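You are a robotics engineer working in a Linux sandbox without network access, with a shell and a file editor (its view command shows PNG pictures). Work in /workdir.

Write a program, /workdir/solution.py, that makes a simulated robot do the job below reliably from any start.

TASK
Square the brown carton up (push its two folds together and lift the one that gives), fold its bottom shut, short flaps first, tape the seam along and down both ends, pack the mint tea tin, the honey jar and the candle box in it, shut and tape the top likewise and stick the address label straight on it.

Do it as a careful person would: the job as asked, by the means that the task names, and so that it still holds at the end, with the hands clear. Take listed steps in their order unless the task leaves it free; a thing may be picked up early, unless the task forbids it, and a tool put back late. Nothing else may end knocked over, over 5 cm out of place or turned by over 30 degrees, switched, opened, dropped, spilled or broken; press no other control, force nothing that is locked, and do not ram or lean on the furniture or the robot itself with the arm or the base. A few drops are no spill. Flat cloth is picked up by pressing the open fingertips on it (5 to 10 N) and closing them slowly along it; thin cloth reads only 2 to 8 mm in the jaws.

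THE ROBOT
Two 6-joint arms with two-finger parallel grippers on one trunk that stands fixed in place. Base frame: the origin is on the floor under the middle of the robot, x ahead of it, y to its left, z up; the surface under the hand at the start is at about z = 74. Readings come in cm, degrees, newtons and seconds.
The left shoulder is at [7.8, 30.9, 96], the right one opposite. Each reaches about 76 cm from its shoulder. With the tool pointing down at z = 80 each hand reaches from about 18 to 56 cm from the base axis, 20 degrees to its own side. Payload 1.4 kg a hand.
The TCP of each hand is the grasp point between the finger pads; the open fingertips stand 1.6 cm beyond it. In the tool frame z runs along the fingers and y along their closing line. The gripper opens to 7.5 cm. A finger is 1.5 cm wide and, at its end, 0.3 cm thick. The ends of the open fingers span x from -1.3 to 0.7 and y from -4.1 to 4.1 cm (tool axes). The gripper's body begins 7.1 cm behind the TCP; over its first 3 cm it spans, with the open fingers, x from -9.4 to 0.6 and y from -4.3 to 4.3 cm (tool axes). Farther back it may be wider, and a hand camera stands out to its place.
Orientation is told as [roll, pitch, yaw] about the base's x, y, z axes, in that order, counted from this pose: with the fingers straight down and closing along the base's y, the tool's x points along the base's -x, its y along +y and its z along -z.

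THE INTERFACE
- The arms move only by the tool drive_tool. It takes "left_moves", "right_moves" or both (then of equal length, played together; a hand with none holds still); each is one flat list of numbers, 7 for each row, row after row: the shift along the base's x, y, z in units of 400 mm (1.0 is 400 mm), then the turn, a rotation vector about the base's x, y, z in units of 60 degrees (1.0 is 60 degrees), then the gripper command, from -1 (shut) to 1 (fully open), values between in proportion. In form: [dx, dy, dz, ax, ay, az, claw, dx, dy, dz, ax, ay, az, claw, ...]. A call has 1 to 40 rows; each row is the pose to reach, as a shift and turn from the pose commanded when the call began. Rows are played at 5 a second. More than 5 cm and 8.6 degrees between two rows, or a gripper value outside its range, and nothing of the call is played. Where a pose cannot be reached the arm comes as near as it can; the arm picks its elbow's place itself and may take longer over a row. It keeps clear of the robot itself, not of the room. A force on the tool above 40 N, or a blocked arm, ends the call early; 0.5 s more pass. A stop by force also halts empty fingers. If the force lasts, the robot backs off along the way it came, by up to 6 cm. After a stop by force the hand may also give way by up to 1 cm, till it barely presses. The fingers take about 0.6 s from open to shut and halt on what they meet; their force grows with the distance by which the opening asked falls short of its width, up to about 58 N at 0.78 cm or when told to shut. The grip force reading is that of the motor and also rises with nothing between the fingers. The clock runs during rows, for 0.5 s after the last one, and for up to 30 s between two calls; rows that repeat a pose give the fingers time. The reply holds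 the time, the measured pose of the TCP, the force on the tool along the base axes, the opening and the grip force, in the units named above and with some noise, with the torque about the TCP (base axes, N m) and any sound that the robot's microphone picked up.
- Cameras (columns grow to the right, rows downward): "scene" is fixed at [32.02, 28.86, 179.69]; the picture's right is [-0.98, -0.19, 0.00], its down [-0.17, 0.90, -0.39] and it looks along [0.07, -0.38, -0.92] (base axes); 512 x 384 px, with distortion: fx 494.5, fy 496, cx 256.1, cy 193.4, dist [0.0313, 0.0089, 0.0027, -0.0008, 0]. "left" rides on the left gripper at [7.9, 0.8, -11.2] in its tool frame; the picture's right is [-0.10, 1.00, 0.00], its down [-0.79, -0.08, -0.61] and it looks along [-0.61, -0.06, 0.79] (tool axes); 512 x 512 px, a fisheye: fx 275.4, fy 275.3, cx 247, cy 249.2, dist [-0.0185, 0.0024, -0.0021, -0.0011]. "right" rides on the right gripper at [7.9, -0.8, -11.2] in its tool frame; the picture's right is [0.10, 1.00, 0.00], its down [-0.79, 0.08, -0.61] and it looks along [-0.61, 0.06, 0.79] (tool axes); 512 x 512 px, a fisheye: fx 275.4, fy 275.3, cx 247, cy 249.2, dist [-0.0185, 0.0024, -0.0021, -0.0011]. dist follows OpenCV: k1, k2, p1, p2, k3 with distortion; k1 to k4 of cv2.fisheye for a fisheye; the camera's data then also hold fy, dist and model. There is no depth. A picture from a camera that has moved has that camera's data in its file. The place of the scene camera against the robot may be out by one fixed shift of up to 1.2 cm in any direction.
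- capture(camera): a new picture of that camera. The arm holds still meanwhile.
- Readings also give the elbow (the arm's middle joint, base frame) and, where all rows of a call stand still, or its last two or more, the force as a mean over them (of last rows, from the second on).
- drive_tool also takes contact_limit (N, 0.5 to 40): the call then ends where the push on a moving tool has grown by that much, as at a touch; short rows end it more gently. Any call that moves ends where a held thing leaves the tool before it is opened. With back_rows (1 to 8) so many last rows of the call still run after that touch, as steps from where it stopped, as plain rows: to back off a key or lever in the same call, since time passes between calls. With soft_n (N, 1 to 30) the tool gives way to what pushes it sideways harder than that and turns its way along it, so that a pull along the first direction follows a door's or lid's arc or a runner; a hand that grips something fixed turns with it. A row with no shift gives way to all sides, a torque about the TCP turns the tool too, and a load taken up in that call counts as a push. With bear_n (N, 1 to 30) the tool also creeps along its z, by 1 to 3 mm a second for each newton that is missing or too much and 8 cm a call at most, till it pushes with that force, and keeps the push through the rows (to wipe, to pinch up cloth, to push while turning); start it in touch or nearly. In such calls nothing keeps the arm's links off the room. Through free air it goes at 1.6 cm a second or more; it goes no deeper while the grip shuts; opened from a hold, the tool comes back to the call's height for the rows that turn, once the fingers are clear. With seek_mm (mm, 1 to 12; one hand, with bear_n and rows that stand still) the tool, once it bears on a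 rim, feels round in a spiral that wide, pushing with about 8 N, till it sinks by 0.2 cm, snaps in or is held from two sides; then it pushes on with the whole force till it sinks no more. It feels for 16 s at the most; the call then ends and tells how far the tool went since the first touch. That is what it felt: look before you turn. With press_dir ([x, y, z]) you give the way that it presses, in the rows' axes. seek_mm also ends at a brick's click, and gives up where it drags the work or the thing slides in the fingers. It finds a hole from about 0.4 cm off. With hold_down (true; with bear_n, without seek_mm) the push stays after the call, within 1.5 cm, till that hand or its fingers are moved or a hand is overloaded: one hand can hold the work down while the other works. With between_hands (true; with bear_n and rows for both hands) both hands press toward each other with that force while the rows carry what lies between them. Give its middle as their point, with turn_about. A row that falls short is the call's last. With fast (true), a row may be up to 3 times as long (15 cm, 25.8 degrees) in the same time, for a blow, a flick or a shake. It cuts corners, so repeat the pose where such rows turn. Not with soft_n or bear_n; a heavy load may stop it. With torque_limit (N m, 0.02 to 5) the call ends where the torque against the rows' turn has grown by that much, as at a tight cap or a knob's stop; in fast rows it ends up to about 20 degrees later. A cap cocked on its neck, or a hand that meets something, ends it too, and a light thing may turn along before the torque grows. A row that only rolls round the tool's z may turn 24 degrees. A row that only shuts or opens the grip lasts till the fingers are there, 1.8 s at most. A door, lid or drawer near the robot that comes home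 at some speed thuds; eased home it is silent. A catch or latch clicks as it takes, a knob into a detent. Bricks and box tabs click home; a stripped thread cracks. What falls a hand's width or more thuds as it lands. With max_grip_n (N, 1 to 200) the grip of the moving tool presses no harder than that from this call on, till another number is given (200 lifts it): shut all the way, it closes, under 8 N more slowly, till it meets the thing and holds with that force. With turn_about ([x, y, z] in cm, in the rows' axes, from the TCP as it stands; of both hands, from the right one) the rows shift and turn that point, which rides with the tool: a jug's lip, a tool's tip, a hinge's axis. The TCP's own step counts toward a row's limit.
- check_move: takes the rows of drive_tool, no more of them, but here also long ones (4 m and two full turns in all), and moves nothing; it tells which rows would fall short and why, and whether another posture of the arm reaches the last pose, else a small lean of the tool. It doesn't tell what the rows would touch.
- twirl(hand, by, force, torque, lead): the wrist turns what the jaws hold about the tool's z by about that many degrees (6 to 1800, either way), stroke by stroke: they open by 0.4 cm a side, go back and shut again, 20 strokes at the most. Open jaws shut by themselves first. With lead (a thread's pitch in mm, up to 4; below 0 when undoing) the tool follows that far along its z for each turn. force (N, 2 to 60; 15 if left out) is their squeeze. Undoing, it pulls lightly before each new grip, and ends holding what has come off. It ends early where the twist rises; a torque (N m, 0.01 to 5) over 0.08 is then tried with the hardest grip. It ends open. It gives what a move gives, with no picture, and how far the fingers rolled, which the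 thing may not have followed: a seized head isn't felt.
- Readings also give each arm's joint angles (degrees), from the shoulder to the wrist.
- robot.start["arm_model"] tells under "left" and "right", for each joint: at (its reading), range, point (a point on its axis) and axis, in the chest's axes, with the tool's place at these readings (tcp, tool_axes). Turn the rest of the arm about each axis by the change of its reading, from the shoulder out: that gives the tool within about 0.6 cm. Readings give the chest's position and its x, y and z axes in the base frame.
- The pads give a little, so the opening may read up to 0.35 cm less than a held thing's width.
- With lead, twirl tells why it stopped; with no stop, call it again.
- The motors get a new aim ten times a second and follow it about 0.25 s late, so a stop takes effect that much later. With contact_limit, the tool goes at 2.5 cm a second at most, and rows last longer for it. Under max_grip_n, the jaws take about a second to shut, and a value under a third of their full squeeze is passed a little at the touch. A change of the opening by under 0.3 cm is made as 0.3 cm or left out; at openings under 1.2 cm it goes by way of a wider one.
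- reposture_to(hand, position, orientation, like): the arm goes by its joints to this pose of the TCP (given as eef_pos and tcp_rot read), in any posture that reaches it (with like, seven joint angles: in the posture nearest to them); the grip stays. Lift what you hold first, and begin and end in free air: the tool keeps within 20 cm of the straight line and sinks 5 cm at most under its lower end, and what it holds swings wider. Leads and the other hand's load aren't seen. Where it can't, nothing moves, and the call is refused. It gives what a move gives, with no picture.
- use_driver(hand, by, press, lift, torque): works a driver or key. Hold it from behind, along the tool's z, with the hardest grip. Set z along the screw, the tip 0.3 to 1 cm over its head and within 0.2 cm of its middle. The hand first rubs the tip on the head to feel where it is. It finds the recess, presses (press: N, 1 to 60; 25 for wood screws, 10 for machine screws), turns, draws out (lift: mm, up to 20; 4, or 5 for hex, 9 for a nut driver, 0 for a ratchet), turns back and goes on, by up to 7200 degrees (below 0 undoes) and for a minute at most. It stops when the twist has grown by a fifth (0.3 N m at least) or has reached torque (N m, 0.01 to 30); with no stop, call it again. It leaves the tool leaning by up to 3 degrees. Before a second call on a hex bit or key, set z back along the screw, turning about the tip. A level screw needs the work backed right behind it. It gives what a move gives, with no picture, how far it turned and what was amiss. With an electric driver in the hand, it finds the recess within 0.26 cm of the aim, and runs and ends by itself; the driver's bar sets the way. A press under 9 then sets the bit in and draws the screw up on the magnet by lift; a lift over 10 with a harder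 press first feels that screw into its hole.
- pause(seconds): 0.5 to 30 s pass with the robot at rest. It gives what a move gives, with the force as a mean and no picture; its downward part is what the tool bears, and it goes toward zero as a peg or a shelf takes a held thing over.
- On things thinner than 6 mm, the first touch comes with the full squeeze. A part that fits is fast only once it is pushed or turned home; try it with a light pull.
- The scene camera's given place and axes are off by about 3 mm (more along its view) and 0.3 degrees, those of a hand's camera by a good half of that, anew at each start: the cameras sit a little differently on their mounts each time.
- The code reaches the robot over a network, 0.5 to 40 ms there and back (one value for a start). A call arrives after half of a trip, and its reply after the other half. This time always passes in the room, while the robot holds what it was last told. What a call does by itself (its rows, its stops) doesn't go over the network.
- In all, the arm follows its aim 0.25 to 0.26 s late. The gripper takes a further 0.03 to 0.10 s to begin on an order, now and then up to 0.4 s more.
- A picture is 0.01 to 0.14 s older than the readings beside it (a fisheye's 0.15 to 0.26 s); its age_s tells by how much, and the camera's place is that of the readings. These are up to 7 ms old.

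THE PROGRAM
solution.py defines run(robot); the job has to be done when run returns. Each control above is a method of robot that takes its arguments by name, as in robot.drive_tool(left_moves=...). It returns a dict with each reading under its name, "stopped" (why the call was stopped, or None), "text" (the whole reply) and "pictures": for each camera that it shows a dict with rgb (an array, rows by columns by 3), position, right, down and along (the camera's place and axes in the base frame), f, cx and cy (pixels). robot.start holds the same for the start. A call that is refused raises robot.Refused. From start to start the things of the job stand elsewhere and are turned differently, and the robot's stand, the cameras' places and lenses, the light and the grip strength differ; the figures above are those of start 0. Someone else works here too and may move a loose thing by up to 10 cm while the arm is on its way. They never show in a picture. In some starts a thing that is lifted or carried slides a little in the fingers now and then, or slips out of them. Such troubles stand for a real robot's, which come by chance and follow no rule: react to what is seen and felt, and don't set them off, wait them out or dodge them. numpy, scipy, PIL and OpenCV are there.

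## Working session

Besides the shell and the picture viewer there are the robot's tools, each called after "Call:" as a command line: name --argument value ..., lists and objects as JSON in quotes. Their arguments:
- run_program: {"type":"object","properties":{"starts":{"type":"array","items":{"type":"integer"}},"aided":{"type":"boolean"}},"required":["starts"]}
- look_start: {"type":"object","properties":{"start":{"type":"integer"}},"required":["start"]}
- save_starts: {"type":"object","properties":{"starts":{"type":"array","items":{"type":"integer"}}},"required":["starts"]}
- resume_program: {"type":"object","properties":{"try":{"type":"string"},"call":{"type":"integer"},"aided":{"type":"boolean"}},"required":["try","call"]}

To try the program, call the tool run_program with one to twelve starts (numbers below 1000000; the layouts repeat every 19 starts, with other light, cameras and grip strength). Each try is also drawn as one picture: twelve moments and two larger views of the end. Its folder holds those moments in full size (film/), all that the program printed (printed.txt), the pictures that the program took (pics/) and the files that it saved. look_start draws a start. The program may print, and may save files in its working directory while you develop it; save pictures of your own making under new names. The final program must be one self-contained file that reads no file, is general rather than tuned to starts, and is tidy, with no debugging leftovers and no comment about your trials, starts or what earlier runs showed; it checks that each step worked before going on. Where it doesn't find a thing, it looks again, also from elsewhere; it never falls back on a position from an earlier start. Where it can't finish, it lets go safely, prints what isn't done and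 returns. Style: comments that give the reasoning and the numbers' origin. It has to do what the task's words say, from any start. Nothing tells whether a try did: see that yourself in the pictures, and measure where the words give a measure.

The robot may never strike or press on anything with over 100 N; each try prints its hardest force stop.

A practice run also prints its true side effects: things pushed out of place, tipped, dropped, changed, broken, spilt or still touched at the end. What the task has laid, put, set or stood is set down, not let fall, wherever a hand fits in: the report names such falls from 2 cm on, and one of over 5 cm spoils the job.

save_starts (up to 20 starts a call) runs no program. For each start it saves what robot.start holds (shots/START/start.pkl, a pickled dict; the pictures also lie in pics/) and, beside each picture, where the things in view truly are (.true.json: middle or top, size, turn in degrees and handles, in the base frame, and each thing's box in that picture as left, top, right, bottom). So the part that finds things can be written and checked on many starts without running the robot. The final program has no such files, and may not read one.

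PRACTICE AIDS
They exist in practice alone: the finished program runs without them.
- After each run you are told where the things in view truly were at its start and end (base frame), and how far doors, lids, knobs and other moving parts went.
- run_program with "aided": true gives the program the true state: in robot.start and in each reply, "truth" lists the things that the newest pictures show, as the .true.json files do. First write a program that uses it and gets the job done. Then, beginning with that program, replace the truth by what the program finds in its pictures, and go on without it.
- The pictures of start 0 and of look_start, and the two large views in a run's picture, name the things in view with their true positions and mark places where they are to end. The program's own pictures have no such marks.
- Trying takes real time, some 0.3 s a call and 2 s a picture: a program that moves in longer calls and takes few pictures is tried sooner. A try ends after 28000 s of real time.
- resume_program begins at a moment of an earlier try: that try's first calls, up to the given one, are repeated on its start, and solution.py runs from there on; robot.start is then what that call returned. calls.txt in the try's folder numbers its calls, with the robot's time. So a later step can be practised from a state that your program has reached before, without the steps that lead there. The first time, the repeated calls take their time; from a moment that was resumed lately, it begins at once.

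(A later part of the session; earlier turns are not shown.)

```bash
cd /workdir && ls && wc -l p/*.py && cat s1.py && cat p/i_square.py
```

```text
a.txt
b.txt
ba.py
ba2.py
ba3.py
ba4.py
ba5.py
build.py
cal
cal.py
data.py
dry.py
e.py
e1.py
e2.py
ed.py
fake.py
fitf.py
fitm.py
last.sh
lay.py
lg.sh
lo.sh
mont.py
over.py
p
pics
plot.py
runs
s1.py
short.sh
shots
sol.py
solution.py
src
start0
statics.py
t.py
t1.py
t2.py
t3.py
t4.py
v
x1.py
zoom.py
   217 p/a_base.py
   259 p/b_robot.py
   276 p/c_plan.py
    92 p/d_calib.py
   167 p/e_things.py
   153 p/f_see.py
   154 p/g_bench.py
    58 p/h_gun.py
   270 p/i_square.py
   104 p/j_flaps.py
    97 p/k_tape.py
    93 p/l_pack.py
    68 p/m_label.py
    11 p/n_run.py
    70 p/z_dev.py
  2089 total
def st_aside(b): b.flat = flat_place(b); b.gun0 = b.things['tape gun']; lay_gun_aside(b, b.flat)
def st_pack(b):
    park(b.rig, b.right, b.space())
    for g in GOODS: pack(b, g.name); mark(b, g.name.split()[-1])
    for g in GOODS: del b.things[g.name]
def st_back(b): take_gun(b, PLAIN_GRIP); put_gun(b, b.gun0, PLAIN_GRIP); park(b.rig, b.right, b.space())
def st_label(b): b.look(b.carton, b.left, b.right, aim=True); park(b.rig, b.right, b.space()); stick_label(b); park(b.rig, b.left, b.space())
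STEPS = dict(aside=st_aside, open=lambda b: open_carton(b, b.flat), up=lambda b: stand_up(b, bottom_place(b)), square=set_square, bottom=fold_bottom, tape=tape_seam, over=tip_over,
             upright=lambda b: stand_up(b, top_place(b)), spread=spread_flaps, pack=st_pack, top=fold_top, tape2=tape_seam, back=st_back, label=st_label)
def dev_steps(bench, first, last):
    names = list(STEPS)
    for k in names[names.index(first):names.index(last) + 1]: STEPS[k](bench); mark(bench, k)
def dev_main(robot):
    bench = dev_survey(robot); mark(bench, 'survey'); dev_steps(bench, 'aside', 'over')
# ---------------------------------------------------------------- squaring the carton up

def flat_place(bench):
    """Where the flat carton leaves room for a leaning hand at each fold, and far enough out to be taken by a flap."""
    flat = bench.carton
    outline = rectangle(0, 0, 0, LENGTH + WIDTH, HEIGHT + 2 * FLAP, 4)[:, 0]
    hands = grid([-26.5, -23, 21], [-6, -2, 2, 6], [5])
    wish = (np.clip(flat.x, 39, 43), np.clip(flat.y, -26, -20), np.clip(flat.yaw, -90, -78))
    gun = bench.things.pop(GUN.name)
    place = bench.best_place(flat, wish, (2, 4, 6), np.vstack([balls(outline, 1.5), balls(hands, 3.5)]))
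    bench.note(gun)
    return place


def fold_points(carton, skew):
    """Fingertip points: at the lower left crease, and beside the upper right one when the walls stand at this angle.

    The flat carton gives at 15 to 25 N if the right finger bears on the upper board of its fold. On the lower one it locks.
    """
    R = rz(carton.yaw)
    crease = vec(carton.x, carton.y, TABLE) + R @ X * (LENGTH - WIDTH * cos(carton.skew)) / 2
    height = WIDTH * sin(skew) - np.interp(skew, (FLAT, 30), (0.3, 1.7))
    return crease + R @ vec(-LENGTH - 0.25, 0, 0.1), crease + R @ vec(0.45 + WIDTH * cos(skew), 0, height)


def push_open(bench, place, force):
    """Slides the carton to this place between the fingers, pushes its folds together and lifts the right one."""
    rig, left, right = bench.rig, bench.left, bench.right
    # The stages, at keys 0 to 2: as it lies, at its new place, and open as far as the left finger lets it.
    start = bench.carton.skew if bench.carton.skew > 10 else FLAT
    skews = (start, start, 102)

    def state(key):
        share, now = min(key, 1), bench.carton
        return replace(now, **{name: getattr(now, name) * (1 - share) + getattr(place, name) * share for name in ('x', 'y', 'yaw')})

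    def rotations(*leans):
        """The fingers' flat side toward the fold, with a lean from leans[key]."""
        def choose(key):
            along, out, flip = grid(range(-30, 31, 5), leans[key], (0, 180)).T
            return rz(state(key).yaw) @ rx(along) @ ry(out) @ rz(90 + flip) @ DOWN
        return choose

    # The left finger leans out of the rising wall's way. The right one stands upright: its wedge then meets the upper board.
    choices = {left: rotations((-4, -10, -16, -22, -28), (-30,), (-39,)), right: rotations((-4, 1), (1,), (6,))}
    paths = {arm: lambda key, i=i: fold_points(state(key), np.interp(key, range(3), skews))[i] for i, arm in ((1, right), (0, left))}
    things = Space(BODY + boxes_of(bench.others('carton')), [TABLE_TOP])
    poses = {}

    def pose(arm, key, out=0.0, up=0.0, squeeze=0.0):
        p, R = poses[arm](key)
        inward = rz(state(key).yaw) @ X * arm.side
        # The left finger is kept on the table, or it rides up over the thin fold.
        return p - inward * out + Z * up, R, inward * squeeze + (inward * 2 - Z * 4) * (arm is left and up == 0)

    def hover(_):
        poses.update(plan_tips(rig, paths, range(3), lambda arm, key: things, choices, stiff=6))
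        return {arm: pose(arm, 0, out=1, up=6)[:2] for arm in paths}

    def go(keys, squeezes, **options):
        rig.follow({arm: [pose(arm, key, squeeze=push) for key, push in np.broadcast(keys, squeezes)] for arm in paths}, **options)

    def swing(*angles):
        """The squeeze that holds the carton open falls as it opens, as in a toggle. Returns how much closer the fingers have come than planned."""
        angles = np.concatenate([np.linspace(a, b, 2 + int(abs(b - a) / 3)) for a, b in zip(angles, angles[1:])])
        keys = np.interp(angles, skews[1:], (1, 2))
        go(keys, np.interp(angles, (FLAT, 10, 14, 22, 30, 45, 60, 72), (14, force, force - 2, 17, 11, 6, 3.5, 2)) if start == FLAT else 3)
        return slack()

    def slack():
        print('  slack', '%.1f' % ((left.lag - right.lag) @ rz(place.yaw) @ X))  # DEV
        return (left.lag - right.lag) @ rz(place.yaw) @ X

    bench.approach('carton', hover, gap=0, least=0.25)
    rig.follow({arm: [pose(arm, 0, out=1, up=1.5), pose(arm, 0, out=1, up=0.2), pose(arm, 0, out=1)] for arm in paths})
    for keys in ((0, 0, 0), np.linspace(0, 1, 9)):
        go(keys, 5 if start == FLAT else 2, step=0.6)
        if slack() > 3:
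            raise Trouble("a finger slipped off the carton's fold")
    if start == FLAT:
        go(1, (8, 11, 14))
    opened = swing(*np.arange(start, 14, 1.5), max(start, 45)) > -1.2
    if opened:
        swing(45, skews[2])
        rig.robot.pause(seconds=8)
    last = np.interp(48 if opened else start, skews[1:], (1, 2))
    go(np.linspace(2 if opened else 1.4, last, 12), 0 if opened else 6)
    rig.follow({left: [pose(left, last, out=1.5, up=1.5)], right: [pose(right, last, out=2.5)]})
    skew = rest_angle(skews[2]) - 6 if opened else start
    x, y, _ = paths[left](1) + rz(place.yaw) @ X * (0.25 + (LENGTH + WIDTH * cos(skew)) / 2)
    return bench.look(replace(place, x=x, y=y, skew=skew), left, right, aim=True, least=0.25, skew=skew / 4)


def open_carton(bench, place):
    for force in (25, 27, 29, 29):
        if push_open(bench, place, force).skew > 33:
            return
    raise Trouble('the carton does not open')


def pinch(carton, name, x, bend=0, back=0):
    """A pose with a flap between the jaws, or that far back from there, the hand bent against the flap by this angle.

    x: offset along the hinge, the hand's turn in the flap's plane, a half turn about the fingers, and the grip's depth.
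    """
    hinge, out, _ = carton.flap(name, getattr(carton, name))
    _, up, fold = carton.flap(name, getattr(carton, name) + bend)
    along = np.cross(fold, up)
    R = np.stack([along, fold, up], -1) @ ry(x[..., 1]) @ rz(180 * (x[..., 2] > 0)) @ DOWN
    return hinge + along * x[..., :1] + out * (FLAP + back - x[..., 3:4]), R


def take_flaps(rig, poses):
    """Shuts the jaws of each arm on a flap. poses(back): {arm: pose}."""
    rig.follow({arm: [poses(6)[arm], pose] for arm, pose in poses(0).items()})
    if max(norm(arm.lag) for arm in poses(0)) > 1.8:
        raise Trouble("a finger met the edge of the carton's flap")
    for arm in poses(0):
        arm.grip = 0
    rig.follow({arm: [pose] for arm, pose in poses(0).items()}, hold=6, max_grip_n=30)
    if min(arm.gap for arm in poses(0)) < 0.15:
        raise Trouble("the fingers missed the carton's flap")


def shear(bench, held):
    """Each hand takes a long flap of the standing carton, and they move past each other till the walls meet at this angle.

    The flaps are bent outward meanwhile, which clears the way for the short ones.
    """
    rig, plans, names = bench.rig, {}, {bench.left: 'far', bench.right: 'near'}

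    def spread(skew, angle=-30):
        return replace(bench.carton, skew=skew, near=angle, far=angle)

    def poses(carton, back=0):
        return {arm: pinch(carton, names[arm], x, 0, back) for arm, x in plans.items()}

    def hover(carton):
        for arm, name in names.items():
            def cost(x):
                total = norm(x[:, :2] / (3, 20)) ** 2 + 3 * (3.5 - x[:, 3])
                for now, back in ((carton, 0), (carton, 6), (spread(held), 0), (spread(90, rest_angle(-30)), 6)):
                    total = posture_cost(arm, *pinch(now, name, x, 0, back), 4.5, bench.space('carton').plus(work=now.boxes()[4:6]), total, 1.5, 100)
                return total

            plans[arm], least = search(cost, (-6, -55, -1, 2.2), (6, 55, 1, 3.5), 800, 3)
            cost(plans[arm][None]); print('  hand shear', arm.name, plans[arm], '%.0f' % least)  # DEV
        return poses(carton, 6)

    def go(cartons, back=0, **options):
        rig.follow({arm: [poses(carton, back)[arm] for carton in cartons] for arm in plans}, **options)

    carton = bench.approach('carton', hover, gap=4.5, skew=4)
    take_flaps(rig, lambda back: poses(carton, back))
    go([spread(carton.skew)])
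    go([spread(skew) for skew in np.linspace(carton.skew, held, 2 + int(abs(held - carton.skew) / 5))], hold=6, steer=rig.arms)
    rig.robot.pause(seconds=8)
    for arm in rig.arms:
        arm.trim = np.zeros(6)
    after = spread(90, rest_angle(-30) + 1)
    go([spread(skew) for skew in np.linspace(held, 90, 10)] + [after])
    for arm in rig.arms:
        arm.grip = 3.5
    go([after], hold=3)
    go([after], 6, step=1.5)
    return bench.look(after, *rig.arms, aim=True, skew=14)


def set_square(bench):
    """Card springs back by a third, so the creases have to be held at about 140 degrees to stay square."""
    held = 142
    for _ in range(4):
        skew = shear(bench, held).skew
        if abs(skew - 90) < 3.5:
            return
        held = held + (90 - skew) / 0.62 if skew < 90 else 65
    raise Trouble('the carton does not stay square')


# ---------------------------------------------------------------- turning it over

def best_hand(bench, cost, low, high, what):
    """The arm and the parameters with the least cost(arm, rows of parameters)."""
    plans = {arm: search(lambda x: cost(arm, x), low, high, 800, 3) for arm in bench.rig.arms}
    arm = min(plans, key=lambda arm: plans[arm][1])
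    cost(arm, plans[arm][0][None]); print('  hand', what, arm.name, plans[arm][0], '%.0f' % plans[arm][1])  # DEV
    if plans[arm][1] > 100:
        raise Trouble(f'neither hand can {what}')
    return arm, plans[arm][0]


def stand_up(bench, place):
    """Takes the lying carton by its upper long flap and stands it at this place with that end up."""
    rig, plan = bench.rig, []

    def pose(lying, x, share, bent=1, back=0):
        """x[4] and x[5]: the flap's bend at first and at last, which spares the wrist its extremes."""
        now = {name: getattr(lying, name) * (1 - share) + getattr(place, name) * share for name in ('x', 'y', 'yaw')}
        bend = x[..., 5] * share - x[..., 4] * (1 - share) - lying.far
        return pinch(replace(lying, **now, lying=1 - share, far=lying.far + bend * bent), 'far', x, bend * (1 - bent), back)

    def hover(lying):
        standing = replace(lying, x=place.x, y=place.y, yaw=place.yaw, lying=0)

        def cost(arm, x):
            space = bench.space('carton').beside(rig.other(arm))
            # Held beside its centre of mass, the carton would turn in the jaws.
            total = norm((x[:, [0, 1, 4, 5]] - (WIDTH / 2 * cos(lying.skew), 0, 0, 0)) / (2, 20, 12, 6)) ** 2 + 2 * (3.5 - x[:, 3])
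            stages = [(0, 0, 0, lying), (0, 0, 6, lying), (1, 0, 0, standing), (1, 0, 6, standing)]
            for share, up, back, work in stages + [(share, 4, 0, None) for share in (0.25, 0.5, 0.75, 1)]:
                p, R = pose(lying, x, share, share > 0, back)
                total = posture_cost(arm, p + up * Z, R, 4, space.plus(work=work.boxes()[:7] if work else ()), total, 1.5, keep=100)
            return total

        plan[:] = arm, x = best_hand(bench, cost, (-6, -40, -1, 2, 8, 0), (7, 40, 1, 3.5, 35, 15), 'stand the carton up')
        return {arm: pose(lying, x, 0, 0, 6)}

    for arm in rig.arms:
        park(rig, arm, bench.space())
    lying = bench.approach('carton', hover, gap=4.5)
    arm, x = plan
    take_flaps(rig, lambda back: {arm: pose(lying, x, 0, 0, back)})
    carry = [pose(lying, x, share) for share in np.linspace(0, 1, 10)]
    rig.move(arm, *[(p + Z * min(4, 2 + i), R) for i, (p, R) in enumerate(carry)], step=1.5)
    rig.settle(arm)
    rig.move(arm, carry[-1], step=0.6, hold=2)
    rig.jaws(arm, 3)
    rig.move(arm, pose(lying, x, 1, 1, 6), step=1.5)
    return bench.look(replace(place, skew=lying.skew), *rig.arms, aim=True, skew=8)


def tip_over(bench):
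    """Tips the carton off its open flaps and onto its far wall, by pressing on its taped bottom near that edge.

    At about 30 degrees the flaps slip back on the table, so it lies down almost in place.
    """
    rig, plan = bench.rig, []

    def press(carton, x, angle):
        """x: offset along the edge, the hand's lean along the edge and across it, and a half turn.

        The fingers' flat side faces the way it falls, and guides it down.
        """
        lever = rx(-angle) @ vec(0, -1.3, HEIGHT + FLAP + 0.1)
        point = carton.at(0, WIDTH / 2 + 0.2, -HEIGHT / 2 - FLAP) + (lever + x[..., :1] * X) @ carton.R.T
        R = carton.R @ rx(x[..., 2] * angle / 35) @ ry(x[..., 1]) @ rz(180 * (x[..., 3] > 0)) @ DOWN
        return *tip_at(point, R), carton.R @ unit(lever) * (angle / 12 - 5)

    def hover(carton):
        def cost(arm, x):
            space = bench.space('carton').beside(rig.other(arm))
            total = norm(x[:, :3] / (2, 30, 5)) ** 2
            for angle, up in ((0, 0), (0, 3), (18, 0), (35, 0), (35, 5)):
                pose = raised(press(carton, x, angle), up)
                total = posture_cost(arm, *pose, 0, space.plus(work=() if angle else carton.boxes()), total, 1.5, keep=100)
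            return total

        plan[:] = arm, x = best_hand(bench, cost, (-5, -45, -10, -1), (5, 45, 25, 1), 'tip the carton over')
        return {arm: raised(press(carton, x, 0), 3)}

    for arm in rig.arms:
        park(rig, arm, bench.space())
    carton = bench.approach('carton', hover, gap=0)
    arm, x = plan
    rig.move(arm, raised(press(carton, x, 0), 2))
    rig.settle(arm)
    rig.move(arm, press(carton, x, 0)[:2], *[press(carton, x, angle) for angle in range(36)], hold=10)
    rig.move(arm, raised(press(carton, x, 35), 5), step=0.6)
    x, y, _ = carton.at(0, 8, 0)
    return bench.look(Carton(x, y, carton.yaw, under=90, lying=1), *rig.arms, aim=True, skew=6)
```

```bash
cd /workdir && cat p/a_base.py p/b_robot.py
```

```text
"""Makes up a flat carton, packs three goods in it, tapes it shut and labels it.

The arms' readings are off by up to some centimetres, so the program first calibrates both arms from their cameras.
After that every step goes the same way: look, plan the hands' postures against a box model of the room, move,
and look again to see whether it worked. Lengths are in cm, angles in degrees, forces in N.
"""
import math
from dataclasses import dataclass, replace

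import cv2
import numpy as np
from scipy.spatial.transform import Rotation, Slerp


class Trouble(Exception):
    """A step could not be planned or did not work."""


class Stopped(Trouble):
    """The robot ended a move early."""


# ---------------------------------------------------------------- geometry

X, Y, Z = np.eye(3)
TABLE = 74.0


def vec(*values):
    return np.array(values, float)


def norm(v):
    return np.linalg.norm(v, axis=-1)


def unit(v):
    return v / norm(v)[..., None]


def dot(a, b):
    return (a * b).sum(-1)


def sin(degrees):
    return np.sin(np.radians(degrees))


def cos(degrees):
    return np.cos(np.radians(degrees))


def wrap(angle, period=360):
    return (angle + period / 2) % period - period / 2


def about(axis, degrees):
    """Rotation matrices about the x, y or z axis (0, 1, 2), one for each angle given."""
    R = np.zeros(np.shape(degrees) + (3, 3))
    i, j = (axis + 1) % 3, (axis + 2) % 3
    R[..., axis, axis] = 1
    R[..., i, i] = R[..., j, j] = cos(degrees)
    R[..., j, i] = sin(degrees)
    R[..., i, j] = -R[..., j, i]
    return R


def rx(degrees):
    return about(0, degrees)


def ry(degrees):
    return about(1, degrees)


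def rz(degrees):
    return about(2, degrees)


def turned(rotation_vector):
    return Rotation.from_rotvec(rotation_vector, degrees=True).as_matrix()


def rotvec(R):
    return Rotation.from_matrix(R).as_rotvec(degrees=True)


def apply(R, v):
    return (R @ v[..., None])[..., 0]


def frame(z, x):
    """The rotation with this z axis whose x axis is nearest to x."""
    z = unit(z)
    x = unit(x - z * (x @ z))
    return np.column_stack([x, np.cross(z, x), z])


def grid(*axes):
    return np.stack(np.meshgrid(*axes, indexing='ij'), -1).reshape(-1, len(axes)).astype(float)


def steps_between(a, b, step, turn):
    return max(1, math.ceil(max(norm(b[0] - a[0]) / step, norm(rotvec(b[1] @ a[1].T)) / turn)))


def between(a, b, count):
    """Evenly spaced poses (position, rotation) after a, up to b."""
    w = rotvec(b[1] @ a[1].T)
    return [(a[0] + (b[0] - a[0]) * t, turned(w * t) @ a[1]) for t in np.arange(1, count + 1) / count]


def box(centre, size, R=np.eye(3)):
    return vec(*centre), R, vec(*size) / 2


def bar(a, b, width):
    return box((a + b) / 2, (width, width, norm(b - a) + width / 2), frame(b - a, vec(0.01, 0.02, 1)))


def box_distance(points, boxes):
    """Distance of each point to the nearest box, negative inside it."""
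    points = points.astype(np.float32)
    least = np.full(points.shape[:-1], 99, np.float32)
    for centre, R, half in boxes:
        out = np.abs(points @ R.astype(np.float32) - (centre @ R).astype(np.float32)) - half.astype(np.float32)
        most = np.maximum(np.maximum(out[..., 0], out[..., 1]), out[..., 2])
        out = np.maximum(out, 0)
        least = np.minimum(least, np.where(most > 0, np.sqrt(np.einsum('...i,...i', out, out)), most))
    return least


def balls(points, radius):
    return np.c_[points, np.full(len(points), float(radius))]


def search(cost, low, high, tries=3000, rounds=5):
    """Least cost within bounds, by random tries that narrow round the best few. cost takes rows of parameters."""
    rng = np.random.default_rng(0)
    low, high = vec(*low), vec(*high)
    x = rng.uniform(low, high, (tries, len(low)))
    f = cost(x)
    for i in range(rounds):
        best = np.argsort(f)[:max(2, 24 >> i)]
        spread = np.minimum(high - low, 90) * 0.12 * 0.65 ** i
        new = np.clip(x[rng.choice(best, 240)] + rng.normal(0, spread, (240, len(low))), low, high)
        x, f = np.vstack([x[best], new]), np.r_[f[best], cost(new)]
    return x[f.argmin()], f.min()


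# ---------------------------------------------------------------- kinematics

# Link lengths and joint ranges as robot.start["arm_model"] has them, for the six joints that move.
# side is +1 for the left arm and -1 for the right one, which is its mirror image.
UPPER_ARM, FOREARM, WRIST_LINK, ELBOW_BEND = 26.4, 25.22, 7.41, 13.76
WRIST = vec(-4.395, 0, -16.6)          # where the last two axes cross, in the tool frame
Q_MIN, Q_MAX = vec(-148, -88, 2, -88, 2, -118), vec(173, 118, 175, 88, 178, 118)
DOWN = np.diag([-1.0, 1.0, -1.0])      # the tool's axes at roll = pitch = yaw = 0
TIP = vec(-0.3, 0, 1.6)                # the middle of the fingers' ends, in the tool frame


def shoulder(side):
    return vec(6, 30 * side, 96)


def chain(side, q):
    """Tool position and rotation for joint angles q, with a point on each joint's axis and that axis."""
    swing = rz(-side * q[..., 0])
    outward, across = swing[..., 0], swing[..., 1]

    def link(pitch, length):
        return length * (outward * sin(pitch)[..., None] + Z * cos(pitch)[..., None])

    pitch = q[..., 1:4].sum(-1)
    base = shoulder(side) + 0 * outward
    hinge = base + 2 * outward
    elbow = hinge + link(q[..., 1], UPPER_ARM)
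    knuckle = elbow + link(q[..., 1] + q[..., 2] - ELBOW_BEND, FOREARM)
    wrist = knuckle + link(pitch, WRIST_LINK)
    last = swing @ ry(pitch)
    R = last @ rx(-side * (q[..., 4] - 90)) @ rz(-side * q[..., 5])
    axes = [-side * Z, across, across, across, -side * last[..., 0], -side * R[..., 2]]
    return wrist - R @ WRIST, R, [base, hinge, elbow, knuckle, wrist, wrist], axes


def forward(side, q):
    return chain(side, q)[:2]


def inverse(side, p, R):
    """Joint angles for tool poses, elbow up. Out of reach the elbow comes out straight."""
    wrist = p + R @ WRIST - shoulder(side)
    azimuth = np.degrees(np.arctan2(wrist[..., 1], wrist[..., 0]))
    swing, z = rz(azimuth), R[..., 2]
    pitch = (np.degrees(np.arctan2(dot(z, swing[..., 0]), z[..., 2])) + 30) % 360 - 30
    q5 = 90 + side * np.degrees(np.arcsin(np.clip(dot(z, swing[..., 1]), -1, 1)))
    axis5 = (swing @ ry(pitch))[..., 0]
    q6 = side * np.degrees(np.arctan2(dot(axis5, R[..., 1]), dot(axis5, R[..., 0])))
    out = np.hypot(wrist[..., 0], wrist[..., 1]) - 2 - WRIST_LINK * sin(pitch)
    up = wrist[..., 2] - WRIST_LINK * cos(pitch)
    bend = np.degrees(np.arccos(np.clip((out ** 2 + up ** 2 - UPPER_ARM ** 2 - FOREARM ** 2) / (2 * UPPER_ARM * FOREARM), -1, 1)))
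    q2 = np.degrees(np.arctan2(out, up) - np.arctan2(FOREARM * sin(bend), UPPER_ARM + FOREARM * cos(bend)))
    q3 = bend + ELBOW_BEND
    return np.stack([-side * azimuth, q2, q3, pitch - q2 - q3, q5, q6], -1)


def weight_torques(q):
    """What the arm's own weight puts on each joint, in N m."""
    pitch = q[..., 1:4].sum(-1)
    wrist = (0.8 + 0.44 * sin(q[..., 4])) * sin(pitch)
    elbow = wrist + 5.07 * sin(q[..., 1] + q[..., 2] - ELBOW_BEND)
    return np.stack([0 * pitch, elbow + 8.1 * sin(q[..., 1]), elbow, wrist, -0.44 * cos(pitch) * cos(q[..., 4]), 0 * pitch], -1)


def tip_at(point, R):
    """The tool pose that puts the fingertips at this point."""
    return point - R @ TIP, R
# ---------------------------------------------------------------- arms

# The joints are springs. These stiffnesses (N m/rad) and the friction in Arm.lead are fitted to the difference
# between commanded and measured joint angles; the gears' give (degrees per N m) and play to the cameras' places.
STIFFNESS = vec(80, 80, 80, 10, 10, 10)
GIVE = vec(0, 0.045, 0.08, 0.53, 0.9, 0)
PLAY = vec(0.14, 0.04, 0, 0.04, 0.08, 0.17)
TRIM_LIMIT = vec(4, 4, 4, 12, 12, 8)      # degrees of extra lead, about 12 N at the fingertips
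NO_FORCE = np.zeros(3)


class Arm:
    """One arm. Joint angles are always those that it reports; poses are where the tool truly is."""

    def __init__(self, name, reply):
        self.name, self.side = name, 1 if name == 'left' else -1
        self.offsets, self.shift = np.zeros(6), np.zeros(3)       # of the joints' zeros and of the whole arm
        self.eye_shift, self.eye_turn = np.zeros(3), np.eye(3)    # of the camera on its mount
        self.let_go()
        self.read(reply)
        self.rest()
        self.grip = self.gap

    def let_go(self):
        self.held = np.zeros((0, 4))      # balls (x, y, z, radius) that fill what it carries, in the tool frame
        self.load = (0, np.zeros(3))      # that thing's weight and centre of mass

    def read(self, reply):
        angles = Rotation.from_euler('xyz', reply[self.name + '_tcp_rot'], degrees=True)
        self.reading = vec(*reply[self.name + '_eef_pos']), angles.as_matrix() @ DOWN
        # Both are rounded, so their mean is finer than either. The third of the seven joints never moves.
        self.q = (inverse(self.side, *self.reading) + np.delete(reply[self.name + '_joint angles'], 2)) / 2
        self.gap = reply[self.name + '_finger_gap']

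    def rest(self):
        """Takes the place where the arm stands as its aim, as the robot does after a stop."""
        self.command, self.aim = self.reading, self.q.copy()
        self.heading, self.trim = np.zeros(6), np.zeros(6)

    def true(self, q):
        return q + self.offsets + GIVE * weight_torques(q + self.offsets)

    def pose_at(self, q):
        p, R = forward(self.side, self.true(q))
        return p + self.shift, R

    @property
    def pose(self):
        return self.pose_at(self.q)

    @property
    def goal(self):
        return self.pose_at(self.aim)

    @property
    def tip(self):
        p, R = self.pose
        return p + R @ TIP

    @property
    def lag(self):
        """How far the fingertips stand from their aim: the surest sign of contact on these soft arms."""
        p, R = self.goal
        return self.tip - p - R @ TIP

    def margin(self, q):
        """Degrees to the nearest joint limit, which binds the true and the reported angle, or to a stretched elbow."""
        low, high = q + np.minimum(self.offsets, 0), q + np.maximum(self.offsets, 0)
        return np.minimum(np.minimum(low - Q_MIN, Q_MAX - high).min(-1) - 1.5, low[..., 2] - 34)

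    def solve(self, p, R):
        q = inverse(self.side, p - self.shift, R)
        q = q - GIVE * weight_torques(q) - self.offsets
        return q, self.margin(q)

    def lead(self, q, heading, push):
        """How far the command must lie beyond q for the arm to get there and push with this force (and torque)."""
        p, R, joints, axes = chain(self.side, q + self.offsets)

        def torques(point, force):
            return vec(*[np.cross(point - joint, force) @ axis for joint, axis in zip(joints, axes)]) / 100

        wanted = torques(p, push[:3]) + torques(p + R @ self.load[1], Z * self.load[0])
        if len(push) == 6:
            wanted += np.array(axes) @ push[3:] / 100
        # Friction grows with the weight that a joint bears.
        borne = weight_torques(q + self.offsets)
        friction = vec(0.3, 0.25, 0.3, 0.5, 0.58, 0.55) + vec(0, 0.11, 0.11, 0.4, 1.2, 0) * abs(borne)
        return np.degrees(wanted / STIFFNESS) + heading * friction + vec(0, 0, -0.2, 0, 0, 0) + self.trim


class Rig:
    """The robot's controls in terms of true poses and of forces."""

    def __init__(self, robot):
        self.robot = robot
        self.left, self.right = self.arms = Arm('left', robot.start), Arm('right', robot.start)
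        self.scene_shift, self.scene_turn = np.zeros(3), np.eye(3)
        self.heard = ''

    def other(self, arm):
        return self.right if arm is self.left else self.left

    def capture(self, name):
        return Camera(name, self.robot.capture(camera=name)['pictures'][name], self)

    def play(self, rows, **options):
        """Runs {arm: [(joint angles, force), ...]}, all lists equally long."""
        commands = {}
        for arm, own in rows.items():
            before, heading, commands[arm] = arm.aim, arm.heading, []
            for q, push in own:
                # Friction turns round as soon as a joint has gone a tenth of a degree the other way.
                heading = np.clip(heading + (q - before) / 0.1, -1, 1)
                ahead = np.clip(q + arm.lead(q, heading, push), Q_MIN + 0.3, Q_MAX - 0.3)
                commands[arm].append((forward(arm.side, ahead), q, heading))
                before = q
        # The lead may stretch a row beyond the 5 cm and 8.6 degrees that are allowed.
        sequence, last = [], {arm: arm.command for arm in rows}
        for row in zip(*commands.values()):
            row = dict(zip(rows, row))
            count = max(steps_between(last[arm], row[arm][0], 4.9, 8.4) for arm in rows)
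            parts = {arm: between(last[arm], row[arm][0], count) for arm in rows}
            sequence += [{arm: (parts[arm][i], *row[arm][1:]) for arm in rows} for i in range(count)]
            last = {arm: row[arm][0] for arm in rows}
        for i in range(0, len(sequence), 40):
            self.drive(sequence[i:i + 40], options)

    def drive(self, part, options):
        moves = {}
        for arm in part[0]:
            p0, R0 = arm.command
            poses = [row[arm][0] for row in part]
            moves[arm.name + '_moves'] = [float(v) for p, R in poses
                                          for v in (*(p - p0) / 40, *rotvec(R @ R0.T) / 60, arm.grip / 3.75 - 1)]
        try:
            reply = self.robot.drive_tool(**moves, **options)
        except self.robot.Refused as refusal:
            raise Stopped(str(refusal))
        for arm in self.arms:
            arm.read(reply)
        lines = reply['text'].split('\n')
        self.heard += ' '.join(line for line in lines if line.startswith('heard'))
        why = reply['stopped'] or ' '.join(line for line in lines if 'out of reach' in line or 'would meet' in line)
        for arm in part[0]:
            arm.command, arm.aim, arm.heading = part[-1][arm]
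            if why:
                arm.rest()
        if why:
            raise Stopped(why)

    def follow(self, paths, step=1.0, hold=0, steer=(), **options):
        """Takes each arm in {arm: [(position, rotation[, force]), ...]} through its poses, in straight lines.

        Arms in steer make up for their lag every third row, and so overcome a resistance that isn't known.
        """
        rows, last = {arm: [] for arm in paths}, {arm: arm.goal for arm in paths}
        for poses in zip(*paths.values()):
            count = max(steps_between(last[arm], pose, step, min(3 * step + 1.5, 7)) for arm, pose in zip(paths, poses))
            for arm, pose in zip(paths, poses):
                for p, R in between(last[arm], pose, count):
                    q, margin = arm.solve(p, R)
                    if margin < -1:
                        raise Trouble(f'the {arm.name} arm cannot reach {p.round()}')
                    rows[arm].append((q, pose[2] if len(pose) > 2 else NO_FORCE))
                last[arm] = pose
        rows = {arm: own + own[-1:] * hold for arm, own in rows.items()}
        total = len(next(iter(rows.values())))
        chunk = 3 if steer else total
        for i in range(0, total, chunk):
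            self.play({arm: own[i:i + chunk] for arm, own in rows.items()}, **options)
            for arm in steer:
                arm.trim = np.clip(arm.trim + 0.8 * (arm.aim - arm.q), -TRIM_LIMIT, TRIM_LIMIT)

    def move(self, arm, *poses, **options):
        self.follow({arm: poses}, **options)

    def shift(self, arm, by, **options):
        p, R = arm.goal
        self.move(arm, (p + by, R), **options)

    def settle(self, arm):
        """Works off the few millimetres by which an arm comes to rest beside its aim."""
        for _ in range(3):
            if norm(arm.lag) < 0.15:
                break
            arm.trim = np.clip(arm.trim + 0.8 * (arm.aim - arm.q), -TRIM_LIMIT, TRIM_LIMIT)
            self.move(arm, arm.goal, hold=1)

    def jaws(self, arm, gap, **options):
        arm.grip = float(np.clip(gap, 0, 7.5))
        self.move(arm, arm.goal, hold=6 if gap == 0 else 3, **options)


# ---------------------------------------------------------------- cameras

# What the shut gripper covers of its own camera's picture, and the fisheye's image circle.
GRIPPER_OUTLINE = np.array([(245, 200), (272, 243), (316, 298), (330, 335), (388, 338), (388, 422), (338, 457), (338, 512),
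                            (156, 512), (156, 457), (104, 422), (104, 338), (162, 335), (176, 295), (218, 243)])
HAND_MASK = cv2.fillPoly(cv2.circle(np.zeros((512, 512), np.uint8), (247, 249), 292, 255, -1), [GRIPPER_OUTLINE], 0)


class Camera:
    """One picture with the lens and the place that it was taken from."""

    def __init__(self, name, data, rig):
        self.name, self.rgb = name, data['rgb']
        self.focal, self.centre = vec(data['f'], data.get('fy', data['f'])), vec(data['cx'], data['cy'])
        self.lens, self.fisheye = vec(*data.get('dist', [0] * 5)), data.get('model') == 'fisheye'
        u, _, vt = np.linalg.svd(np.column_stack([data['right'], data['down'], data['along']]))
        self.given = vec(*data['position']), u @ vt
        self.postures = {arm.name: (arm.q - PLAY * arm.heading, arm.gap) for arm in rig.arms}
        self.mask = HAND_MASK if self.fisheye else np.full(self.rgb.shape[:2], 255, np.uint8)
        for arm in rig.arms:
            if arm.name == name:
                p, R = arm.reading
                self.given = (self.given[0] - p) @ R, R.T @ self.given[1]
        self.place(rig)

    def place(self, rig):
        """Sets the camera's true pose from the rig's calibration."""
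        if self.name == 'scene':
            self.p, self.R = self.given[0] + rig.scene_shift, rig.scene_turn @ self.given[1]
        else:
            arm = getattr(rig, self.name)
            p, R = arm.pose_at(self.postures[self.name][0])
            self.p, self.R = p + R @ (self.given[0] + arm.eye_shift), R @ arm.eye_turn @ self.given[1]

    def distort(self, x, y):
        k = self.lens
        r2 = x * x + y * y
        gain = 1 + r2 * (k[0] + r2 * (k[1] + r2 * k[4]))
        return np.stack([x * gain + 2 * k[2] * x * y + k[3] * (r2 + 2 * x * x), y * gain + k[2] * (r2 + 2 * y * y) + 2 * k[3] * x * y], -1)

    def stretch(self, angle):
        k, a2 = self.lens, angle * angle
        return 1 + a2 * (k[0] + a2 * (k[1] + a2 * (k[2] + a2 * k[3])))

    def project(self, points):
        c = (points - self.p) @ self.R
        if self.fisheye:
            r = np.hypot(c[..., 0], c[..., 1]) + 1e-9
            angle = np.minimum(np.arctan2(r, c[..., 2]), 1.4)
            return c[..., :2] * (angle * self.stretch(angle) / r)[..., None] * self.focal + self.centre
        depth = np.maximum(c[..., 2], 1)
        return self.distort(np.clip(c[..., 0] / depth, -2, 2), np.clip(c[..., 1] / depth, -2, 2)) * self.focal + self.centre

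    def rays(self, pixels):
        """Unit vectors toward these pixels, in the camera's axes."""
        seen = (pixels - self.centre) / self.focal
        if self.fisheye:
            r = angle = norm(seen) + 1e-9
            for _ in range(6):
                angle = r / self.stretch(angle)
            return np.c_[seen * (np.sin(angle) / r)[:, None], np.cos(angle)]
        ideal = seen
        for _ in range(6):
            ideal = ideal + seen - self.distort(*ideal.T)
        return unit(np.c_[ideal, np.ones(len(ideal))])
```

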